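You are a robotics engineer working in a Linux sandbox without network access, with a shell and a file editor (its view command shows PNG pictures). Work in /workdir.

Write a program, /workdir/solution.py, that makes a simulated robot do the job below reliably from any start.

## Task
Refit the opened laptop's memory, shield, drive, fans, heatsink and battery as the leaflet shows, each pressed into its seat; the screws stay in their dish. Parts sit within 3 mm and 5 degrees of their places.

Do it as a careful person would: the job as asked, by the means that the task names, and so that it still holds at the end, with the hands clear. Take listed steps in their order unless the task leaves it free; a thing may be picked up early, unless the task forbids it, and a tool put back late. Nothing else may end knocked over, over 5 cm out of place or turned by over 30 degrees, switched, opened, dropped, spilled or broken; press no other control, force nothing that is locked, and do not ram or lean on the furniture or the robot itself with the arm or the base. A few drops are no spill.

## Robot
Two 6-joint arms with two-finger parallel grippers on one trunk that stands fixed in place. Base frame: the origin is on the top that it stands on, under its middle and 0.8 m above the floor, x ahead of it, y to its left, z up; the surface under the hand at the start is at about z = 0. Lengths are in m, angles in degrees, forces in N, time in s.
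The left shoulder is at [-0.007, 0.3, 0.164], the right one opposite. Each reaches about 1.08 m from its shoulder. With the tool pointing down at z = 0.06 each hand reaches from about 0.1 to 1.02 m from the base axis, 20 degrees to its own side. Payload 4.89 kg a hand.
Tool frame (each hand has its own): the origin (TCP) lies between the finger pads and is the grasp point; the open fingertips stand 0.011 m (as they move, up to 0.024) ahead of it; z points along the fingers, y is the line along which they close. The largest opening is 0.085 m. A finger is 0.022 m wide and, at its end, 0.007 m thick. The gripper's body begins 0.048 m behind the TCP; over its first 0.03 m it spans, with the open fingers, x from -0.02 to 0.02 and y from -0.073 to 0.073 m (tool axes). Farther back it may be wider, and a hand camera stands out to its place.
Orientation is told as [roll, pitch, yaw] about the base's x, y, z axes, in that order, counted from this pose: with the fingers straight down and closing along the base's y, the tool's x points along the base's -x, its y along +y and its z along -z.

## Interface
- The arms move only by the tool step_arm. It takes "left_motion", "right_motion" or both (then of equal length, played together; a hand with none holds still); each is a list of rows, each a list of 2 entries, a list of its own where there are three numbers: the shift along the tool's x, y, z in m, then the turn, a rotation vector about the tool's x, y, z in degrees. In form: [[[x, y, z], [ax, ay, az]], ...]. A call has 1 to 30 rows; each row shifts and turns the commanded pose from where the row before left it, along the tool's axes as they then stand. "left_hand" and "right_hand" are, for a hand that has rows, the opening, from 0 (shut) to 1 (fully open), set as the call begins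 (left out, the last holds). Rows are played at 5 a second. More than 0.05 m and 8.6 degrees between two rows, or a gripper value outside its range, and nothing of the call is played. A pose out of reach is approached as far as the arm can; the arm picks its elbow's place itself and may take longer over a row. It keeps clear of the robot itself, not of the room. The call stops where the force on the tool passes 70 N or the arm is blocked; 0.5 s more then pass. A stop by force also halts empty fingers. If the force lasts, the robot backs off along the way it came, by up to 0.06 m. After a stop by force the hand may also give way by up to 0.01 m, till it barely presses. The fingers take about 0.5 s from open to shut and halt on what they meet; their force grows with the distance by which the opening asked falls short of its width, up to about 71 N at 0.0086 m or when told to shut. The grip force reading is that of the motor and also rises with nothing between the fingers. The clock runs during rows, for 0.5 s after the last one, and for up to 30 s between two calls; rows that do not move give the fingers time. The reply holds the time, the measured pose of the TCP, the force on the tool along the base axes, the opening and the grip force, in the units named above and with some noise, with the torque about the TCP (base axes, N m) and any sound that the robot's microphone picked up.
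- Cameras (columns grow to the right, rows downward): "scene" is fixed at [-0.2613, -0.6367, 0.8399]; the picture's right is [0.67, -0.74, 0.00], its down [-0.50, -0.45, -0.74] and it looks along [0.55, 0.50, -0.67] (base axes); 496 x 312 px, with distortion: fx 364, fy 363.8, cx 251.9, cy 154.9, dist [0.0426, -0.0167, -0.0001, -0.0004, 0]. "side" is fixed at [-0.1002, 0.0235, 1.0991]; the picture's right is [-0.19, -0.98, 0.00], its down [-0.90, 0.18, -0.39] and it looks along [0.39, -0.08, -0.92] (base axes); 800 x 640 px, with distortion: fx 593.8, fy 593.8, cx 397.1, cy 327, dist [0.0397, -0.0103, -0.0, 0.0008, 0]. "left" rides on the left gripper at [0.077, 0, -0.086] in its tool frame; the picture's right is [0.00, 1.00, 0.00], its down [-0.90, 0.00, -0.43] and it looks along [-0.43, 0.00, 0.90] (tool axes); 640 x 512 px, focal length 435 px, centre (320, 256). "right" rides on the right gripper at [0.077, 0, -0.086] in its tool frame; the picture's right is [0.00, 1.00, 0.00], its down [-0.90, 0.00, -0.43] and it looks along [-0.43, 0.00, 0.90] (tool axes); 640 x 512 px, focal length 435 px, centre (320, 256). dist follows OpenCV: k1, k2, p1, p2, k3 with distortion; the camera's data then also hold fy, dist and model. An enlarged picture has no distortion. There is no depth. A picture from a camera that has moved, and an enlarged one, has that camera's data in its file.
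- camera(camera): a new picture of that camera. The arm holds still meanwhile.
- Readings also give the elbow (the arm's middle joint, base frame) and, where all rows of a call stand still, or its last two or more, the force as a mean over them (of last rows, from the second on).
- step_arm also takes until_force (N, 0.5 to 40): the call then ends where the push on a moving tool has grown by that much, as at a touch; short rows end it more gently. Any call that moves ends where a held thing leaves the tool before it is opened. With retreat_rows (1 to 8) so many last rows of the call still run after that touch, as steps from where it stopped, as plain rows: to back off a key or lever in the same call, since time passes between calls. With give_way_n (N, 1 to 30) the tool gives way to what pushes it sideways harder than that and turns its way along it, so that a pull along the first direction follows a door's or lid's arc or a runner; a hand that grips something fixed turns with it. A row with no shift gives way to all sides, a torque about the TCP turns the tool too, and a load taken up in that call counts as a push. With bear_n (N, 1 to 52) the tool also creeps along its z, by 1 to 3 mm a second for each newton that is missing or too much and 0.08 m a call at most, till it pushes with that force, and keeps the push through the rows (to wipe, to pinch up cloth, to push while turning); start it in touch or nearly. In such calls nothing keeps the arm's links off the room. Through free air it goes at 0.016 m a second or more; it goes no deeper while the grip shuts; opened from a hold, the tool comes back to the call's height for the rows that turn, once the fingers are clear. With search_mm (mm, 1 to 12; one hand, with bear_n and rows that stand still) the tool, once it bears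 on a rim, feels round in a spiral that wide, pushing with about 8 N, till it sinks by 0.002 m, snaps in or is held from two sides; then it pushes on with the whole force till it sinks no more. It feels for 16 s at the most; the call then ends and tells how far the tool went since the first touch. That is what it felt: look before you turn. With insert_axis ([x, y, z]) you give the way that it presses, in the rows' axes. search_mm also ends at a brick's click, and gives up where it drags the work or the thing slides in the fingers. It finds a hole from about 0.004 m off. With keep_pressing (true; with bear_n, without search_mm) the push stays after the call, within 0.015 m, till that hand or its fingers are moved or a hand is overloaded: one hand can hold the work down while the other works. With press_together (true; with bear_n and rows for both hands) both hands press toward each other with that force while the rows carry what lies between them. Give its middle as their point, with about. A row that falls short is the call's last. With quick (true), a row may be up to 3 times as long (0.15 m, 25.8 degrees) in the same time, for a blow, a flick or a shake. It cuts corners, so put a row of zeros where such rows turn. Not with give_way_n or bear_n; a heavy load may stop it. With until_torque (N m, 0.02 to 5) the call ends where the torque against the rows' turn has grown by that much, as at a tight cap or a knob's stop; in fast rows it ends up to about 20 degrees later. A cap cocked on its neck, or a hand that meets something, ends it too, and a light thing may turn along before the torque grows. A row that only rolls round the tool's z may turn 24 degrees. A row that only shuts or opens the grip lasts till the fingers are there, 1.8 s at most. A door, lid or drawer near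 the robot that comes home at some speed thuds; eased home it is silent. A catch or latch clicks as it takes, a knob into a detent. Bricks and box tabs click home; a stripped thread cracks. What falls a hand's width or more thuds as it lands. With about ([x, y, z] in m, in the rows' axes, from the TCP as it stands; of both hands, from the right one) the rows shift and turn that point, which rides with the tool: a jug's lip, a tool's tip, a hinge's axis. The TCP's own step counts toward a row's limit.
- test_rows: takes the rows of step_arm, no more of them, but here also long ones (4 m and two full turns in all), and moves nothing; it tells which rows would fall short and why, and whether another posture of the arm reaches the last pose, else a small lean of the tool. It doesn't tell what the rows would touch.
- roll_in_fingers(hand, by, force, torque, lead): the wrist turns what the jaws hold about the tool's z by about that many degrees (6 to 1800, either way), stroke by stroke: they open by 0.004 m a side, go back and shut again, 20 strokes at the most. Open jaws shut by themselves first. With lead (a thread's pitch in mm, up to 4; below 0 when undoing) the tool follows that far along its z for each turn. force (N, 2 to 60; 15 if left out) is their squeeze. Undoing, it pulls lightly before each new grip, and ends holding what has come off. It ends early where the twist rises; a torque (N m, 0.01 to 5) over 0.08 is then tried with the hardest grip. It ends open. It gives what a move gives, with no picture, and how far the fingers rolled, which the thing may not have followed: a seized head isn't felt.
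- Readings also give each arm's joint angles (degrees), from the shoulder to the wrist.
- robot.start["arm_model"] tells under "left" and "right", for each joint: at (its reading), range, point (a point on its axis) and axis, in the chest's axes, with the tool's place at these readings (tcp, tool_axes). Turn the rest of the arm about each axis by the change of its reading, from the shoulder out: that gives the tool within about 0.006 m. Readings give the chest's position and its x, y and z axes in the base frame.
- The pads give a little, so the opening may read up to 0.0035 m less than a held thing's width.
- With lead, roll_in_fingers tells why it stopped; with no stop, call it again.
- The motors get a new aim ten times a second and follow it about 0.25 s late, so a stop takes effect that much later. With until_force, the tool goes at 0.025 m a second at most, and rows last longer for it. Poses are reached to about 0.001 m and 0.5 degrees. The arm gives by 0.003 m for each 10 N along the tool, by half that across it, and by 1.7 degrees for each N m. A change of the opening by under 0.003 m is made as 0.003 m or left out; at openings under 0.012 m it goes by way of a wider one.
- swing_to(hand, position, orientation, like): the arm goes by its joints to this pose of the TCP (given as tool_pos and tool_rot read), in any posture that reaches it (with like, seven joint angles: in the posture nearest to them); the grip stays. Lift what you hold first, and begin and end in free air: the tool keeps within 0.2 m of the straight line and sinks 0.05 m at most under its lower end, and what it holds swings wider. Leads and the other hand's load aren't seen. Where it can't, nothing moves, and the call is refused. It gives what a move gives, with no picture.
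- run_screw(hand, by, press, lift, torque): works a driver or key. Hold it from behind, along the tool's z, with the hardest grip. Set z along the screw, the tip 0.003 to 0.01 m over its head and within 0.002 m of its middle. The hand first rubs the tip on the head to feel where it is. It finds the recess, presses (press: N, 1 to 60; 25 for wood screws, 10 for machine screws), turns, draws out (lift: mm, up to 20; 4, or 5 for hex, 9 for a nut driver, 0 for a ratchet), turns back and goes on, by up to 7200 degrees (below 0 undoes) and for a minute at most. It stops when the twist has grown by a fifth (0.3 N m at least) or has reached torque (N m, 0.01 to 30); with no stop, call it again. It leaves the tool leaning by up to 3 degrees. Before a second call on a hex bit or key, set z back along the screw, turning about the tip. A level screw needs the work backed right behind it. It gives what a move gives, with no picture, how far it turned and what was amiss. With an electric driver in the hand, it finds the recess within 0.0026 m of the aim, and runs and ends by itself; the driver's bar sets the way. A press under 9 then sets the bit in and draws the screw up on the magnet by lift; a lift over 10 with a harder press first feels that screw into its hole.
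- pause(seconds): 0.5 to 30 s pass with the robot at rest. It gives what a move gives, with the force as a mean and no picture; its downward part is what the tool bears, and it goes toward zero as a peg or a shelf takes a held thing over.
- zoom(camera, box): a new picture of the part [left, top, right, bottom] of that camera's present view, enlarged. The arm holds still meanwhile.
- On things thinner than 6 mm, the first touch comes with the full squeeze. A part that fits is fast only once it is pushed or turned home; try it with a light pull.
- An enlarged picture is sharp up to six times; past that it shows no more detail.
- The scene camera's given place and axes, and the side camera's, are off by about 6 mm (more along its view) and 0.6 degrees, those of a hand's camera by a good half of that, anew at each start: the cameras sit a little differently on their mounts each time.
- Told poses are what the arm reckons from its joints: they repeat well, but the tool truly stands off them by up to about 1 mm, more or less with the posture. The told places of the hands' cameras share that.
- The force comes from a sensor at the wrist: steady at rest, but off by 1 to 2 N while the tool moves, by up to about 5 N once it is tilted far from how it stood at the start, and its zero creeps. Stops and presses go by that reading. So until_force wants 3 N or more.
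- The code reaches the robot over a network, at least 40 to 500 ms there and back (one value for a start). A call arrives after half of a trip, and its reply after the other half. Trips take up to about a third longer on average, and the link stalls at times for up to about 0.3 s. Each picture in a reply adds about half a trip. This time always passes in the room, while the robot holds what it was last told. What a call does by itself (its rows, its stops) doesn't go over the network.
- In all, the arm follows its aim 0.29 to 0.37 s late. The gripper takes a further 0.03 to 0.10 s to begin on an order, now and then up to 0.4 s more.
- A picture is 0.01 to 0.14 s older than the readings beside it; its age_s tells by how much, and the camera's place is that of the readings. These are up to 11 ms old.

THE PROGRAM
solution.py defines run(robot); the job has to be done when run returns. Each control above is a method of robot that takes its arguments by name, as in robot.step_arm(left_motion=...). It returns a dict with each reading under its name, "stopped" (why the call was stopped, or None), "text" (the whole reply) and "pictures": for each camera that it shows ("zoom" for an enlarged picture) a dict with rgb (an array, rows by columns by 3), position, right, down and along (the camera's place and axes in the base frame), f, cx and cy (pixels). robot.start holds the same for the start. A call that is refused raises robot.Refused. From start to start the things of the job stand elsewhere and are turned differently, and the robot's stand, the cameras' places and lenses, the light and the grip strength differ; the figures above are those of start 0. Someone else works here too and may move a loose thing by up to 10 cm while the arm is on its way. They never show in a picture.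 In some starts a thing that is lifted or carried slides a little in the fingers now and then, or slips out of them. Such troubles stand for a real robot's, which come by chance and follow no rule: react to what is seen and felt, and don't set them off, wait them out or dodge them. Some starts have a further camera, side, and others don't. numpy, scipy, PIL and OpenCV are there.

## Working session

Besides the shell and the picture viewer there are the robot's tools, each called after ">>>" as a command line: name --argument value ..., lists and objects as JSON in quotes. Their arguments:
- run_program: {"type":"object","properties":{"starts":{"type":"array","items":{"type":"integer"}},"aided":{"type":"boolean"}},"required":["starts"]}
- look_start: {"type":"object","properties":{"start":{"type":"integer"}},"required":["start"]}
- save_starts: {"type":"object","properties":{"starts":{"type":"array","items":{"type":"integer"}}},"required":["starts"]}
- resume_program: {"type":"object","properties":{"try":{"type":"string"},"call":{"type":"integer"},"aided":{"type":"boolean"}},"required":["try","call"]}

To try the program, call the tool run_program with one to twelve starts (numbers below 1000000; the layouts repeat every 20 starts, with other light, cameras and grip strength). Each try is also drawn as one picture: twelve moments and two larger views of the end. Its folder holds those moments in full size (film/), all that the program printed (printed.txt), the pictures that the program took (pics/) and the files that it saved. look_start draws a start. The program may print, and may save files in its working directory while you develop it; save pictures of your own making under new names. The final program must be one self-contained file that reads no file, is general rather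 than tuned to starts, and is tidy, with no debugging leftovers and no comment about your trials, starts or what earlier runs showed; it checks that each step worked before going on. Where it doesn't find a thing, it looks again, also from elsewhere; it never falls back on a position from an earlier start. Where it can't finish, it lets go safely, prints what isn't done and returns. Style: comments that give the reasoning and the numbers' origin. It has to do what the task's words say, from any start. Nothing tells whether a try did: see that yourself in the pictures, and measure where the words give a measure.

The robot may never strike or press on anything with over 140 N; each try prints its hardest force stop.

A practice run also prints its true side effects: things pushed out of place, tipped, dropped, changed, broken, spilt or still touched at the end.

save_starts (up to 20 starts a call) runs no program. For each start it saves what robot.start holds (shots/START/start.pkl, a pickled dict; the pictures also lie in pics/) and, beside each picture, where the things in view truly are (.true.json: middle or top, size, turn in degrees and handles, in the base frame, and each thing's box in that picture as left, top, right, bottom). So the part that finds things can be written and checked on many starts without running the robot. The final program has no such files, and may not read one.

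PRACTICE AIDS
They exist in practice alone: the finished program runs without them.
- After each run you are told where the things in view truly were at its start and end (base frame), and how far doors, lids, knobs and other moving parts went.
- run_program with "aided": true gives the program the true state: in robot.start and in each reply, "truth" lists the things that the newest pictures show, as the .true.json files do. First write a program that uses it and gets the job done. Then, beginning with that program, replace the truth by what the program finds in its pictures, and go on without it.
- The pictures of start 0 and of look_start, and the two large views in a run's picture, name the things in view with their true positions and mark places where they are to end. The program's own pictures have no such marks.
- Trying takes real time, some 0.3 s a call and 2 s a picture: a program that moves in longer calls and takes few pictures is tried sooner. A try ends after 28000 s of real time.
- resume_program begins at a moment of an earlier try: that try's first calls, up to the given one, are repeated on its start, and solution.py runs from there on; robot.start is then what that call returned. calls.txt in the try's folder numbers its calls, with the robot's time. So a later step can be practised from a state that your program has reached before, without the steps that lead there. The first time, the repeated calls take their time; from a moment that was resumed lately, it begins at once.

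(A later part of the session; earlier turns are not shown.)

```bash
cd /workdir && ls && wc -l src/*.py && cat src/e_job.py
```

```text
ba.py
ba_bat.pkl
ba_lap.pkl
ba_parts.pkl
dv.py
e1.py
e10.py
e11.py
e12.py
e13.py
e14.py
e2.py
e3.py
e4.py
e5.py
e6.py
e7.py
e8.py
e9.py
extra.py
goon.py
hm.py
lg.sh
mk.sh
mk1.py
mk2.py
mk3.py
mont.py
olib.py
or2.py
pics
po.pkl
res.py
rf.py
rf1.py
rf2.py
rf3.py
rf4.py
rf5.py
rm.py
runs
shots
solution.py
src
start0
sv.py
t1.py
t2.py
t3.py
t4.pkl
t4.py
t5.py
t6.py
t7.py
t8.py
tab.py
v
xlib.py
   78 src/a_head.py
   45 src/b_draw0.py
  102 src/b_draw1.py
  172 src/c_vision.py
  203 src/d_arm.py
  406 src/e_job.py
  165 src/m0.py
  123 src/z_dev.py
 1294 total
# ---------------------------------------------------------------- the parts
# Outlines alone fit look-alikes too (a blue module, a black drive, the shield's own bed), and fit either way round.
# These tests tell them apart; each ratio lies between what the thing itself gives and what they give.

def green_board(colours):
    red, green, blue = np.median(colours(-10, -6, -25, 25), 0)
    return green > 1.1 * max(red, blue)


def teal_with_contacts(colours):
    red, green, blue = np.median(colours(-4, 4, -25, 25), 0)
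    return min(green, blue) > 1.3 * red and np.median(colours(-8, 8, 38.3, 38.8)[:, 0]) > 1.5 * red


def plain_with_mark(colours):
    lid = colours(-16, -2, -30, 30).mean(1)
    mark, around = colours(3, 7, -8.5, -5.5), colours(-1, 11, -13, -1)
    return lid.std() < 0.15 * lid.mean() and np.median(mark) < 0.95 * np.median(around)


def brown_plate(colours):
    plate, hub = np.median(colours(-42, -28, -12, 12), 0), np.median(colours(-7, 7, -7, 7), 0)
    return plate[0] / plate[2] > 1.17 * hub[0] / hub[2]  # against the grey hub, which shares the light's colour


def black_plate(colours):
    return not brown_plate(colours)


def dark_with_label(colours):
    return np.median(colours(-12, 12, -127, -97)) > 2 * np.median(colours(-25, 25, -85, -50))


class Part:
    """Lengths are given in mm.

    seat: of the part's origin in the laptop, once it has snapped in. grip: x, y and yaw of the hand on the part.
    width: between the pads there. squeeze: how much narrower the jaws are asked to be, at about 7 N a millimetre.
    release: the height over the seat at which the fingertips are just clear of what stands beside it.
    presses: where to push it home. carry: the height of its top on the way.
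    """

    def __init__(self, name, drawing, test, seat, grip, width, release, presses, squeeze=2.8, carry=52):
        self.name, self.drawing, self.test = name, drawing, test
        self.seat = level(np.multiply(seat, MM))
        self.grip = level((grip[0] * MM, grip[1] * MM, -OVERLAP), grip[2])
        self.width, self.squeeze, self.release, self.carry = np.multiply((width, squeeze, release, carry), MM)
        self.presses = np.multiply(presses, MM)

    def hold(self, turn, lean):
        """The hand's pose in the part's frame, turned half round or not, and leaning about the closing line."""
        # A leaning finger reaches down with one corner; the strip of pad that meets the part is centred on the grip.
        corner = np.sign(lean) * FINGER / 2
        strip = np.sign(lean) * min(FINGER, OVERLAP / np.tan(np.radians(abs(lean) or 1))) / 2
        return (self.grip @ level((0, 0, 0), turn) @ frame((strip, 0, 0), (0, lean, 0))
                @ frame((-corner, 0, tip_ahead(self.width))))

    def looks_right(self, view, pose):
        return self.test is None or self.test(lambda *patch: view.colours(pose, *patch))


OVERLAP = 0.0043  # of the fingertips below a part's top: under 3 mm they slide off, and its rest is 5 mm down

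# In the leaflet's order. Seats: screw holes over their bosses, the rest as the leaflet's view from above has them.
PARTS = [
    Part('memory', MEMORY, green_board, (-73, 29.9, 12.1), (0, 0, 0), 67.2, 4, [(2, 0, 0.9)]),
    Part('drive', DRIVE, teal_with_contacts, (-110.9, -4.4, 12.8), (0, 0, 0), 80, 5.5, [(3, 0, 0)]),
    Part('shield', SHIELD, plain_with_mark, (-75, 29.9, 14.4), (0, 0, 0), 74, 2, [(0, 0, 0)]),
    Part('brown fan', BROWN_FAN, brown_plate, (-15.9, 118.1, 14.2), (-6.2, -2.7, 1.2), 69.3, 1, [(-28, 0, 0)]),
    Part('black fan', BLACK_FAN, black_plate, (-17.8, -115.1, 14.2), (-6.2, 2.3, -1.5), 70.8, 1, [(-28, 0, 0)]),
    Part('heatsink', HEATSINK, None, (-38, -2.3, 15.2), (-44.1, -86, 90.6), 16, 1, [(12.5, 0, -0.4)], squeeze=6),
    # The battery passes over an antenna lead that stands 50 mm high.
    Part('battery', BATTERY, dark_with_label, (74.6, -3.2, 14.2), (0, 0, 90), 62, 0, [(0, 0, 0)], squeeze=5, carry=68),
]


# ---------------------------------------------------------------- finding things

LIKELY = 0.45  # share of fitting edges worth a closer look: clutter gives about 0.4, the thing itself 0.55 to 1


class Bench:
    """What is known of the laptop and the parts, and the means to look for them."""

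    def __init__(self, robot):
        self.link = Link(robot)
        self.arms = [Arm(self.link, 'left'), Arm(self.link, 'right')]
        self.laptop = None
        self.places = {}  # where each part was last seen
        self.seated = {}  # where each fitted part sits in the laptop
        self.overviews = {}  # the latest picture of each strip of the bench

    def use(self, arm):
        if arm is not self.arm:
            self.arm.park()
            self.arm = arm
            arm.unpark()

    def covers(self, laptop):
        return [(part.drawing, laptop @ pose) for part, pose in self.seated.items()]

    def look_at(self, point, distance, yaws, count):
        """Up to count pictures of a point, from the first of these yaws that are in reach."""
        poses = [self.arm.lookout(point, distance, yaw) for yaw in yaws]
        views = []
        for pose in [pose for pose in poses if pose is not None][:count]:
            self.arm.travel(pose, CLEAR, OPEN)
            views.append(self.arm.look())
        return views

    def overview(self, arm, y, x=0.3, lean=12):
        """A picture of half a metre of the bench, if that arm can take it."""
        pose = leaning((x, y, 0.3), 0, lean)
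        if arm.reaches(pose):
            self.use(arm)
            arm.travel(pose, CLEAR, OPEN)
            self.overviews[arm, y, x, lean] = arm.look()
            yield self.overviews[arm, y, x, lean]

    def wide_views(self, last):
        """Pictures in which to search: round where a thing was last, those at hand, then the whole bench anew."""
        at_hand = list(self.overviews.values())
        slants = (0.3, 12), (0.3, -8), (0.24, 22)  # x and lean for the bench's middle, its back and its front
        if last is not None:
            for slant in slants:
                yield from self.overview(self.arm, last[1, 3], *slant)
        yield from reversed(at_hand)
        left, right = self.arms
        strips = [(left, -0.3), (left, 0.2), (left, 0.5), (left, 0.8), (left, -0.05), (right, -0.55), (right, -0.8)]
        for slant in slants:
            for strip in sorted(strips, key=lambda strip: strip + slant in self.overviews):
                yield from self.overview(*strip, *slant)

    def spot_laptop(self, view):
        for start in view.anywhere(LAPTOP, 0, 2):
            pose, share = fit(LAPTOP, start, [view], self.covers(start), play=(0.006, 1.5), whole=0.3)
            if share > LIKELY:
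                return pose

    @staticmethod
    def spot_part(part, view):
        starts = [start @ level((0, 0, 0), turn) for start in view.anywhere(part.drawing, 0.015, 6) for turn in (0, 180)]
        found = [fit(part.drawing, start, [view], play=(0.006, 3), whole=0.8) for start in starts]
        found = [(pose, share) for pose, share in found if share > LIKELY and part.looks_right(view, pose)]
        return max(found, key=lambda item: item[1])[0] if found else None

    def find_laptop(self):
        last = self.laptop
        if last is None or not self.calibrate(last):
            guesses = (self.spot_laptop(view) for view in self.wide_views(last))
            if not any(self.calibrate(guess) for guess in guesses if guess is not None):
                raise Trouble('the laptop is nowhere to be seen')

    def calibrate(self, guess):
        """Measures the laptop and how the camera sits on the hand: it lies flat, in one place, in every view."""
        arm, sightings = self.arm, []
        for view in self.look_at(carry(guess, (-0.02, 0, 0.01)), 0.25, (-70, 0, 70, -35, 35), 3):
            seen, share = locate(LAPTOP, guess, [view], 0.02, 4, self.covers(guess), play=(0.005, 1))
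            if share > LIKELY:
                sightings.append((view.told, inverse(view.camera) @ seen))
        if len(sightings) < 3:
            return False
        corners = np.array([(x, y, 0.01) for x in (-0.08, 0.06) for y in (-0.1, 0.1)])

        def posed(x):
            return frame(x[:3] * MM, x[3:6]), level(guess[:3, 3] * [1, 1, 0] + x[6:9] * MM, yaw_of(guess) + x[9])

        def gaps(x):
            mount, laptop = posed(x)
            return np.ravel([carry(told @ mount @ seen, corners) - carry(laptop, corners) for told, seen in sightings])

        # The mount is good to about 4 mm and 0.4 degrees, a sighting to 0.4 mm, the bench's height to 0.2 mm.
        x = least_squares(lambda x: np.r_[gaps(x) / (0.4 * MM), x[:3] / 4, x[3:6] / 0.4, x[8] / 0.2], np.zeros(10)).x
        if abs(gaps(x)).max() > 0.002:  # it was moved between the pictures
            return False
        arm.mount[:], self.laptop = posed(x)
        arm.calibrated = True
        return True

    def sight_laptop(self, views, covers):
        pose, share = locate(LAPTOP, self.laptop, views, 0.006, 2, self.covers(self.laptop) + covers,
                             play=(0.0007, 0.15), whole=0.08)
        if share < LIKELY:
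            self.arm.calibrated = False  # so that it is looked for afresh
            raise Trouble('the laptop is not where it was')
        self.laptop = pose

    def plan(self, part, pose):
        """The arm, and its pose on the part, that reach both the part and its seat with the least lean."""
        options = []
        for arm, turn, lean in itertools.product(self.arms, (0, 180), range(-28, 29, 2)):
            hold = part.hold(turn, lean)
            hands = [flat(pose) @ hold, self.laptop @ part.seat @ hold]
            if all(arm.reaches(raised(hand, height)) for hand in hands for height in (0, 0.07)):
                # With the camera on the robot's side of the hand it stays clear of the leaflet.
                behind = sum(max(0, abs(yaw_of(hand)) - 100) for hand in hands)
                options.append((abs(lean) + 6 * (arm is not self.arm) + 0.2 * behind + turn / 1000, arm, hold))
        return min(options, key=lambda option: option[0])[1:] if options else (self.arm, None)

    def find(self, part):
        """Two close pictures of the part; its pose is then in places."""
        last = self.places.get(part)
        guesses = itertools.chain([last], (self.spot_part(part, view) for view in self.wide_views(last)))
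        for guess in guesses:
            if guess is None:
                continue
            self.use(self.plan(part, guess)[0])
            if not self.arm.calibrated:
                self.find_laptop()
            views = self.look_at(guess[:3, 3], max(0.19, 1.6 * part.drawing.size), (-30, 30, 0, -60, 60), 2)
            if len(views) == 2:
                pose, share = locate(part.drawing, guess, views, 0.015, 8, play=(0.006, 3))
                if share > LIKELY and any(part.looks_right(view, pose) for view in views):
                    self.places[part] = pose
                    return views
        raise Trouble(f'the {part.name} is nowhere to be seen')


# ---------------------------------------------------------------- the job

class Job(Bench):
    def __init__(self, robot):
        super().__init__(robot)
        self.taken = None  # the hand's pose where it took what it now holds

    def offset(self, part, pose):
        return inverse(self.laptop @ part.seat) @ pose

    def inspect(self, part):
        """Finds the part; gives two pictures of it, and its offset from its seat."""
        views = self.find(part)
        pose = self.places[part]
        if np.linalg.norm(self.offset(part, pose)[:3, 3]) < 0.03:
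            self.sight_laptop(views, [(part.drawing, pose)])
        return views, self.offset(part, pose)

    def feel(self, part):
        if abs(self.arm.width - part.width) > 0.003 or self.arm.read('grasp_force') < 3:
            raise Trouble(f'the {part.name} is not between the fingers')

    def pick(self, part, hold, views):
        """Takes the part; gives its pose in the hand's frame."""
        arm = self.arm
        arm.travel(raised(self.places[part] @ hold, 0.024), CLEAR, min(part.width + 0.009, OPEN))
        close = arm.look()
        if fit(part.drawing, self.places[part], [close])[1] < LIKELY:
            raise Trouble(f'the {part.name} is not where it was')
        pose = self.places[part] = locate(part.drawing, self.places[part], views + [close], 0.003, 3)[0]
        goal = (pose if tilt_of(pose) > 1.5 else flat(pose)) @ hold  # a lesser tilt may be the measurement's
        arm.move(raised(goal, 0.011), stride=0.004)
        arm.settle(raised(goal, 0.011))
        arm.lower(0.011)
        if arm.pose[2, 3] - goal[2, 3] > 0.004:
            raise Trouble(f'the fingers find no room beside the {part.name}')
        arm.fingers(part.width - part.squeeze)
        self.feel(part)
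        self.taken, self.taken_from = arm.pose, pose[:2, 3].copy()
        held = inverse(arm.pose) @ pose
        arm.shift(UP * 0.008, 0.002)
        self.bring(part, held, raised(pose, max(0.02, part.carry - pose[2, 3])), 0.01)
        return self.sight_held(part, held, arm.look())

    def bring(self, part, held, pose, stride):
        """Moves the held part to a pose. A jolt may be taken for its loss, so the fingers are asked before giving up."""
        for _ in range(3):
            try:
                self.arm.move(pose @ inverse(held), stride=stride)
                return
            except Slip:
                pass
            finally:
                self.places[part] = self.arm.pose @ held
                self.feel(part)
        raise Trouble(f'the {part.name} keeps shifting in the fingers')

    def sight_held(self, part, held, view):
        self.feel(part)
        hand = self.arm.pose
        pose, share = locate(part.drawing, hand @ held, [view], 0.006, 6, play=(0.0005, 0.7), whole=0.1)
        if share < 0.35:
            raise Trouble(f'the {part.name} does not show in the hand as it was taken')
        return inverse(hand) @ pose

    def sight_both(self, part, held):
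        """The part's pose in the hand, and the laptop's, from one picture, so that the arm's errors cancel."""
        view = self.arm.look()
        held = self.sight_held(part, held, view)
        self.sight_laptop([view], [(part.drawing, self.arm.pose @ held)])
        return held

    def place(self, part, held):
        arm = self.arm
        start, seat = flat(arm.pose @ held), self.laptop @ part.seat
        start[2, 3] = height = max(start[2, 3], part.carry)
        # The leaflet stands just behind the laptop: first toward the robot, and any big turn over the laptop's middle.
        stops = [frame((min(0, seat[0, 3] - start[0, 3]), 0, 0)) @ start]
        if part.drawing.size > 0.1 and abs(wrap(yaw_of(start) - yaw_of(seat))) > 15:
            stops += [level((*self.laptop[:2, 3], height), yaw_of(pose)) for pose in (start, seat)]
        for stop in stops + [raised(seat, height - seat[2, 3])]:
            self.bring(part, held, stop, 0.02)
        held = self.sight_both(part, held)
        for height in part.release + 0.01, part.release + 0.003:
            for _ in range(4):
                goal = raised(self.laptop @ part.seat, height) @ inverse(held)
                arm.descend(goal)
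                held = self.sight_both(part, held)
                offset = self.offset(part, arm.pose @ held)
                if abs(offset[:2, 3]).max() < 0.65 * MM and abs(yaw_of(offset)) < 0.4:
                    break
        if arm.lower(offset[2, 3] - part.release):
            arm.shift(UP * MM)  # fingertips that bear on something would catch on it as they open
        self.places[part] = arm.pose @ held
        self.let_go()

    def let_go(self):
        """Opens only a little before rising: a finger that met the rim would push the loose laptop along."""
        self.taken = None
        self.arm.fingers(self.arm.width + 0.003)
        if self.arm.pose[2, 3] < CLEAR:
            self.arm.shift(UP * 0.04)

    def recover(self, part):
        """After a trouble: what is still held goes back to where it was taken, and the hand comes up empty."""
        arm = self.arm
        if self.taken is not None and arm.read('grasp_force') > 3:
            with contextlib.suppress(Trouble):
                arm.travel(raised(self.taken, 0.01), self.taken[2, 3] + 0.04, stride=0.02)
            arm.lower(arm.tip[2], 0.002)
            self.places[part][:2, 3] = self.taken_from
        self.let_go()

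    def touch(self, part, hold, spot):
        """Sets the shut fingertips on a spot of the part's top; a leaning hand touches with their lower corner."""
        pose = self.places[part]
        goal = flat(pose) @ hold
        goal[:3, 3] = 0
        corner = FINGER / 2 * np.sign(round(-goal[2, 0], 1))
        goal[:3, 3] = carry(pose, spot) - carry(goal, (corner, 0, -tip_ahead(0)))
        self.arm.travel(raised(goal, 0.02), CLEAR, 0)
        self.arm.descend(raised(goal, 0.005))
        if not self.arm.lower(0.01):
            raise Trouble(f'the {part.name} is not under the fingers')

    def slide(self, part, hold):
        """Draws the part to its seat under the fingertips, whose rubber holds better than what it lies on."""
        arm = self.arm
        self.touch(part, hold, part.presses[0])
        goal = flat(self.laptop @ part.seat) @ inverse(flat(self.places[part])) @ arm.pose
        goal[2, 3] = arm.pose[2, 3]
        arm.move(goal, stride=0.003, **arm.bearing(4))
        arm.shift(UP * 0.03, 0.005)

    def snapped(self):
        return self.link.sounds[self.heard:][-1:] == ['snap']

    def press(self, part, hold):
        """Push fits take up to 45 N; the lesser push spares those that need less."""
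        for spot in part.presses:
            if self.snapped():
                return
            self.touch(part, hold, spot)
            for force in (25, 50):
                if not self.snapped():
                    self.arm.push(force)
            self.arm.shift(UP * 0.03, 0.005)

    def refit(self, part):
        """Looks, does what the part's place calls for, and looks again, until it has snapped into its seat."""
        self.heard, tried = len(self.link.sounds), []
        for _ in range(14):
            try:
                views, offset = self.inspect(part)
                gap, skew = np.linalg.norm(offset[:2, 3]), abs(yaw_of(offset))
                if self.snapped() and gap < 0.003 and skew < 5:
                    self.seated[part] = part.seat @ offset
                    return
                hold = self.plan(part, self.places[part])[1]
                if hold is None:
                    raise Trouble(f'neither hand reaches both the {part.name} and its seat')
                if gap < 0.0018 and skew < 3 and tried[-1:] != ['press']:
                    tried.append('press')
                    self.press(part, hold)
                elif gap < 0.01 and part.release > 0.0015:
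                    tried.append('slide')
                    self.slide(part, hold)
                else:
                    tried.append('carry')
                    self.place(part, self.pick(part, hold, views))
            except Trouble as trouble:
                print(f'{part.name}: {trouble}')
                self.recover(part)
        raise Trouble(f'the {part.name} is not seated')

    def begin(self):
        for arm in self.arms:
            arm.draw_back()
        self.arms[1].park()
        self.find_laptop()


def run(robot):
    job = Job(robot)
    job.begin()
    for part in PARTS:
        job.refit(part)
```

```bash
cd /workdir && cat src/d_arm.py
```

```text
# ---------------------------------------------------------------- the arms
# A hand's frame is its tool frame turned half round y: z points up the fingers, and yaw 0, lean 0 is straight down.

TO_TOOL = np.array([-1, 1, -1])
STILL = [[0, 0, 0], [0, 0, 0]]
OPEN, FINGER = 0.085, 0.022  # the widest opening, and a finger's breadth
TOUCH = 3.5  # N, just over the force reading's error in motion
CAMERA = np.array([-0.077, 0, 0.086])  # the hand camera's place in the hand's frame
# Shoulder to wrist, in m: the elbow folds to 164 degrees, and the two links are 0.82 m long.
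SHORTEST, LONGEST = 0.166, 0.79
# A shelf hangs over the bench from this x and z on; the wrist's joints are 0.06 m thick round their middles.
SHELF, ROOM = np.array([0.5, 0.48]), 0.08
CLEAR = 0.09  # TCP height at which the empty fingers pass over everything on the bench


class Link:
    """The line to the robot: its latest readings, and every sound so far."""

    def __init__(self, robot):
        self.robot, self.now, self.sounds = robot, robot.start, []

    def call(self, name, **arguments):
        try:
            reply = getattr(self.robot, name)(**arguments)
        except self.robot.Refused as refusal:
            raise Trouble(f'{name} was refused: {refusal}') from refusal
        self.now = {**self.now, **reply}
        for text in reply['text'].splitlines():
            if text.startswith('heard'):
                self.sounds += re.findall('snap|pop', text)
        return reply


class Arm:
    def __init__(self, link, name):
        self.link, self.name = link, name
        self.side = 1 if name == 'left' else -1
        start = link.robot.start
        self.base = np.add(start['chest position'], start['arm_model'][name]['point'][0])
        self.mount, self.calibrated = np.eye(4), False

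    def read(self, what):
        return self.link.now[f'{self.name}_{what}']

    @property
    def pose(self):
        return leaning(self.read('tool_pos'), *self.read('tool_rot')[::-1])

    @property
    def width(self):
        return self.read('grip_width')

    @property
    def tip(self):
        return carry(self.pose, -UP * tip_ahead(self.width))

    def look(self):
        picture = self.link.call('camera', camera=self.name)['pictures'][self.name]
        return View(picture, self.mount, self.pose, self.width)

    def posture(self, pose):
        """What a pose needs: the heading of the arm's plane, the span from shoulder to wrist, and room by the shelf.

        From the arm model: the wrist is 0.242 m up the hand, 0.134 m beside the arm's plane, on a 0.1 m link.
        """
        wrist = carry(pose, UP * 0.242) - self.base
        heading = np.arctan2(wrist[1], wrist[0]) + self.side * np.arcsin(min(1, 0.134 / np.hypot(*wrist[:2])))
        ahead = np.array([np.cos(heading), np.sin(heading), 0])
        link = np.cross(np.cross(UP, ahead), pose[:3, 2])
        bend = wrist - 0.1 * link / np.linalg.norm(link)
        forearm = ahead * (bend @ ahead) + UP * bend[2]
        room = min(np.linalg.norm(np.maximum(SHELF - (self.base + joint)[::2], 0)) for joint in (wrist, bend, forearm))
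        return np.degrees(heading), np.linalg.norm(forearm) if bend @ ahead > 0.05 else 0., room

    def reaches(self, pose):
        heading, span, room = self.posture(pose)
        return SHORTEST + 0.004 < span < LONGEST and abs(wrap(yaw_of(pose) - heading)) < 165 and room > ROOM + 0.004

    def unwound(self, pose):
        """Position, yaw, lean and roll, with the yaw counted as the last joint has to turn for it."""
        roll, lean, yaw = Rotation.from_matrix(pose[:3, :3]).as_euler('xyz', degrees=True)
        heading = self.posture(pose)[0]
        return np.r_[pose[:3, 3], heading + wrap(yaw - heading), lean, roll]

    def rows(self, rows, width=None, **options):
        """Plays the rows; gives why the robot stopped them, or None."""
        if width is not None:
            options[f'{self.name}_hand'] = float(np.clip(width / OPEN, 0, 1))
        for first in range(0, len(rows), 30):
            stopped = self.link.call('step_arm', **{f'{self.name}_motion': rows[first:first + 30]}, **options)['stopped']
            if stopped:
                return stopped

    def row(self, shift, turn=(0, 0, 0)):
        """The row for a shift and a turn along the base's axes."""
        return [(TO_TOOL * (np.asarray(step) @ self.pose[:3, :3])).tolist() for step in (shift, turn)]

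    def follow(self, poses, width=None, **options):
        start = self.pose
        steps = [inverse(a) @ b for a, b in zip([start] + poses, poses)]
        rows = [[(TO_TOOL * step[:3, 3]).tolist(), (TO_TOOL * turn_of(step)).tolist()] for step in steps]
        stopped = self.rows(rows + [STILL], width, **options) or ''
        # Out of reach the arm falls short without a word, so its arrival is checked.
        if np.linalg.norm((self.pose - poses[-1])[:3, 3]) < 0.005:
            return
        if 'left the tool' in stopped:
            raise Slip('the load shifted')
        if stopped:
            back = (start - self.pose)[:3, 3]
            self.shift(back * min(1, 0.03 / (np.linalg.norm(back) + MM)))
        raise Trouble(f'the {self.name} hand did not arrive: {stopped or "out of reach"}')

    def move(self, goal, width=None, stride=0.03, **options):
        """A straight move, bent away from the shelf, and outward where the arm could not fold enough."""
        start, end = self.unwound(self.pose), self.unwound(goal)
        count = max(np.linalg.norm((end - start)[:3]) / stride, np.linalg.norm((end - start)[3:]) / (200 * stride))
        poses = [leaning(step[:3], *step[3:]) for step in np.linspace(start, end, int(count) + 2)[1:]]
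        for pose in poses:
            while self.posture(pose)[2] < ROOM:
                pose[:3:2, 3] -= MM
            outward = pose[:2, 3] - self.base[:2]
            while self.posture(pose)[1] < SHORTEST:
                pose[:2, 3] += 0.002 * outward / np.linalg.norm(outward)
        self.follow(poses, width, **options)

    def travel(self, goal, height, width=None, stride=0.03):
        """Up, across with the TCP at least this high, and down."""
        for pose in self.pose, goal:
            if pose[2, 3] < height - 0.005:
                self.move(raised(pose, height - pose[2, 3]), None if pose is not goal else width, stride)
        self.move(goal, width, stride)

    def settle(self, goal):
        """The last millimetres: the arm takes aims in whole millimetres and half degrees, so only those are asked."""
        for _ in range(4):
            shift = np.round((goal - self.pose)[:3, 3] / (1.05 * MM)) * MM
            turn = np.round(turn_of(goal @ inverse(self.pose)) / 0.55) * 0.5
            if not (shift.any() or turn.any()):
                return
            self.rows([self.row(shift, turn), STILL])

    def descend(self, goal):
        """To a pose close over something: in line with it first, then down, and no farther than a touch."""
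        above = raised(goal, self.pose[2, 3] - goal[2, 3])
        if np.linalg.norm((above - self.pose)[:2, 3]) > 0.002 or np.linalg.norm(turn_of(above @ inverse(self.pose))) > 1:
            self.move(above, stride=0.006)
        if not self.lower(self.pose[2, 3] - goal[2, 3], 0.003):
            self.settle(goal)

    def shift(self, way, stride=0.01, width=None, **options):
        count = int(np.linalg.norm(way) / stride) + 1
        return self.rows([self.row(np.divide(way, count))] * count, width, **options)

    def lower(self, depth, stride=0.001):
        """Straight down by whole millimetres; gives whether it touched something on the way."""
        return depth > 0.5 * MM and bool(self.shift(-UP * round(depth, 3), stride, until_force=TOUCH))

    def bearing(self, force):
        """The options with which rows keep up a downward push."""
        return {'bear_n': force, 'insert_axis': self.row(-UP)[0]}

    def push(self, force):
        """Under load the arm spreads outward with 0.3 of the force; giving way keeps that from dragging the work."""
        self.rows([STILL] * 8, give_way_n=2, **self.bearing(force))

    def fingers(self, width):
        self.rows([STILL] * 3, width)

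    def around(self, radius, bearing, height=0.28):
        return level(carry(level(self.base * [1, 1, 0], bearing), (radius, 0, height)), bearing)

    def swing(self, bearing):
        """Round its own base on a tight circle, which stays in front of the shelf and above the bench's things."""
        start = np.degrees(np.arctan2(*(self.pose[:2, 3] - self.base[:2])[::-1]))
        height = max(self.pose[2, 3], 0.12)
        self.travel(self.around(0.3, start, height), height, OPEN)
        self.move(self.around(0.3, start))
        self.follow([self.around(0.3, step) for step in np.linspace(start, bearing, int(abs(bearing - start) / 7) + 2)[1:]])

    def park(self):
        """Out to its side, so that the other arm can work right up to this one's base."""
        self.swing(125 * self.side)
        self.move(self.around(0.45, 130 * self.side))

    def unpark(self):
        self.swing(0)

    def draw_back(self):
        """Away from the shelf, level, and outward so that the hands do not meet."""
        back = self.pose[0, 3] - 0.32
        if back > 0:
            self.shift(np.array([-back, 0.4 * back * self.side, 0]), 0.03)

    def lookout(self, point, distance, yaw=0.):
        """A pose in reach from which the point shows above the fingers, or None."""
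        for lean in (12, 20, 28, 4, -4, -12, -20, -28):
            pose = leaning((0, 0, 0), yaw, lean)
            # The upper middle of the picture lies 14 degrees ahead of the fingers' direction.
            pose[:3, 3] = point - carry(pose, CAMERA + distance * np.array([0.24, 0, -0.97]))
            if self.reaches(pose):
                return pose
```

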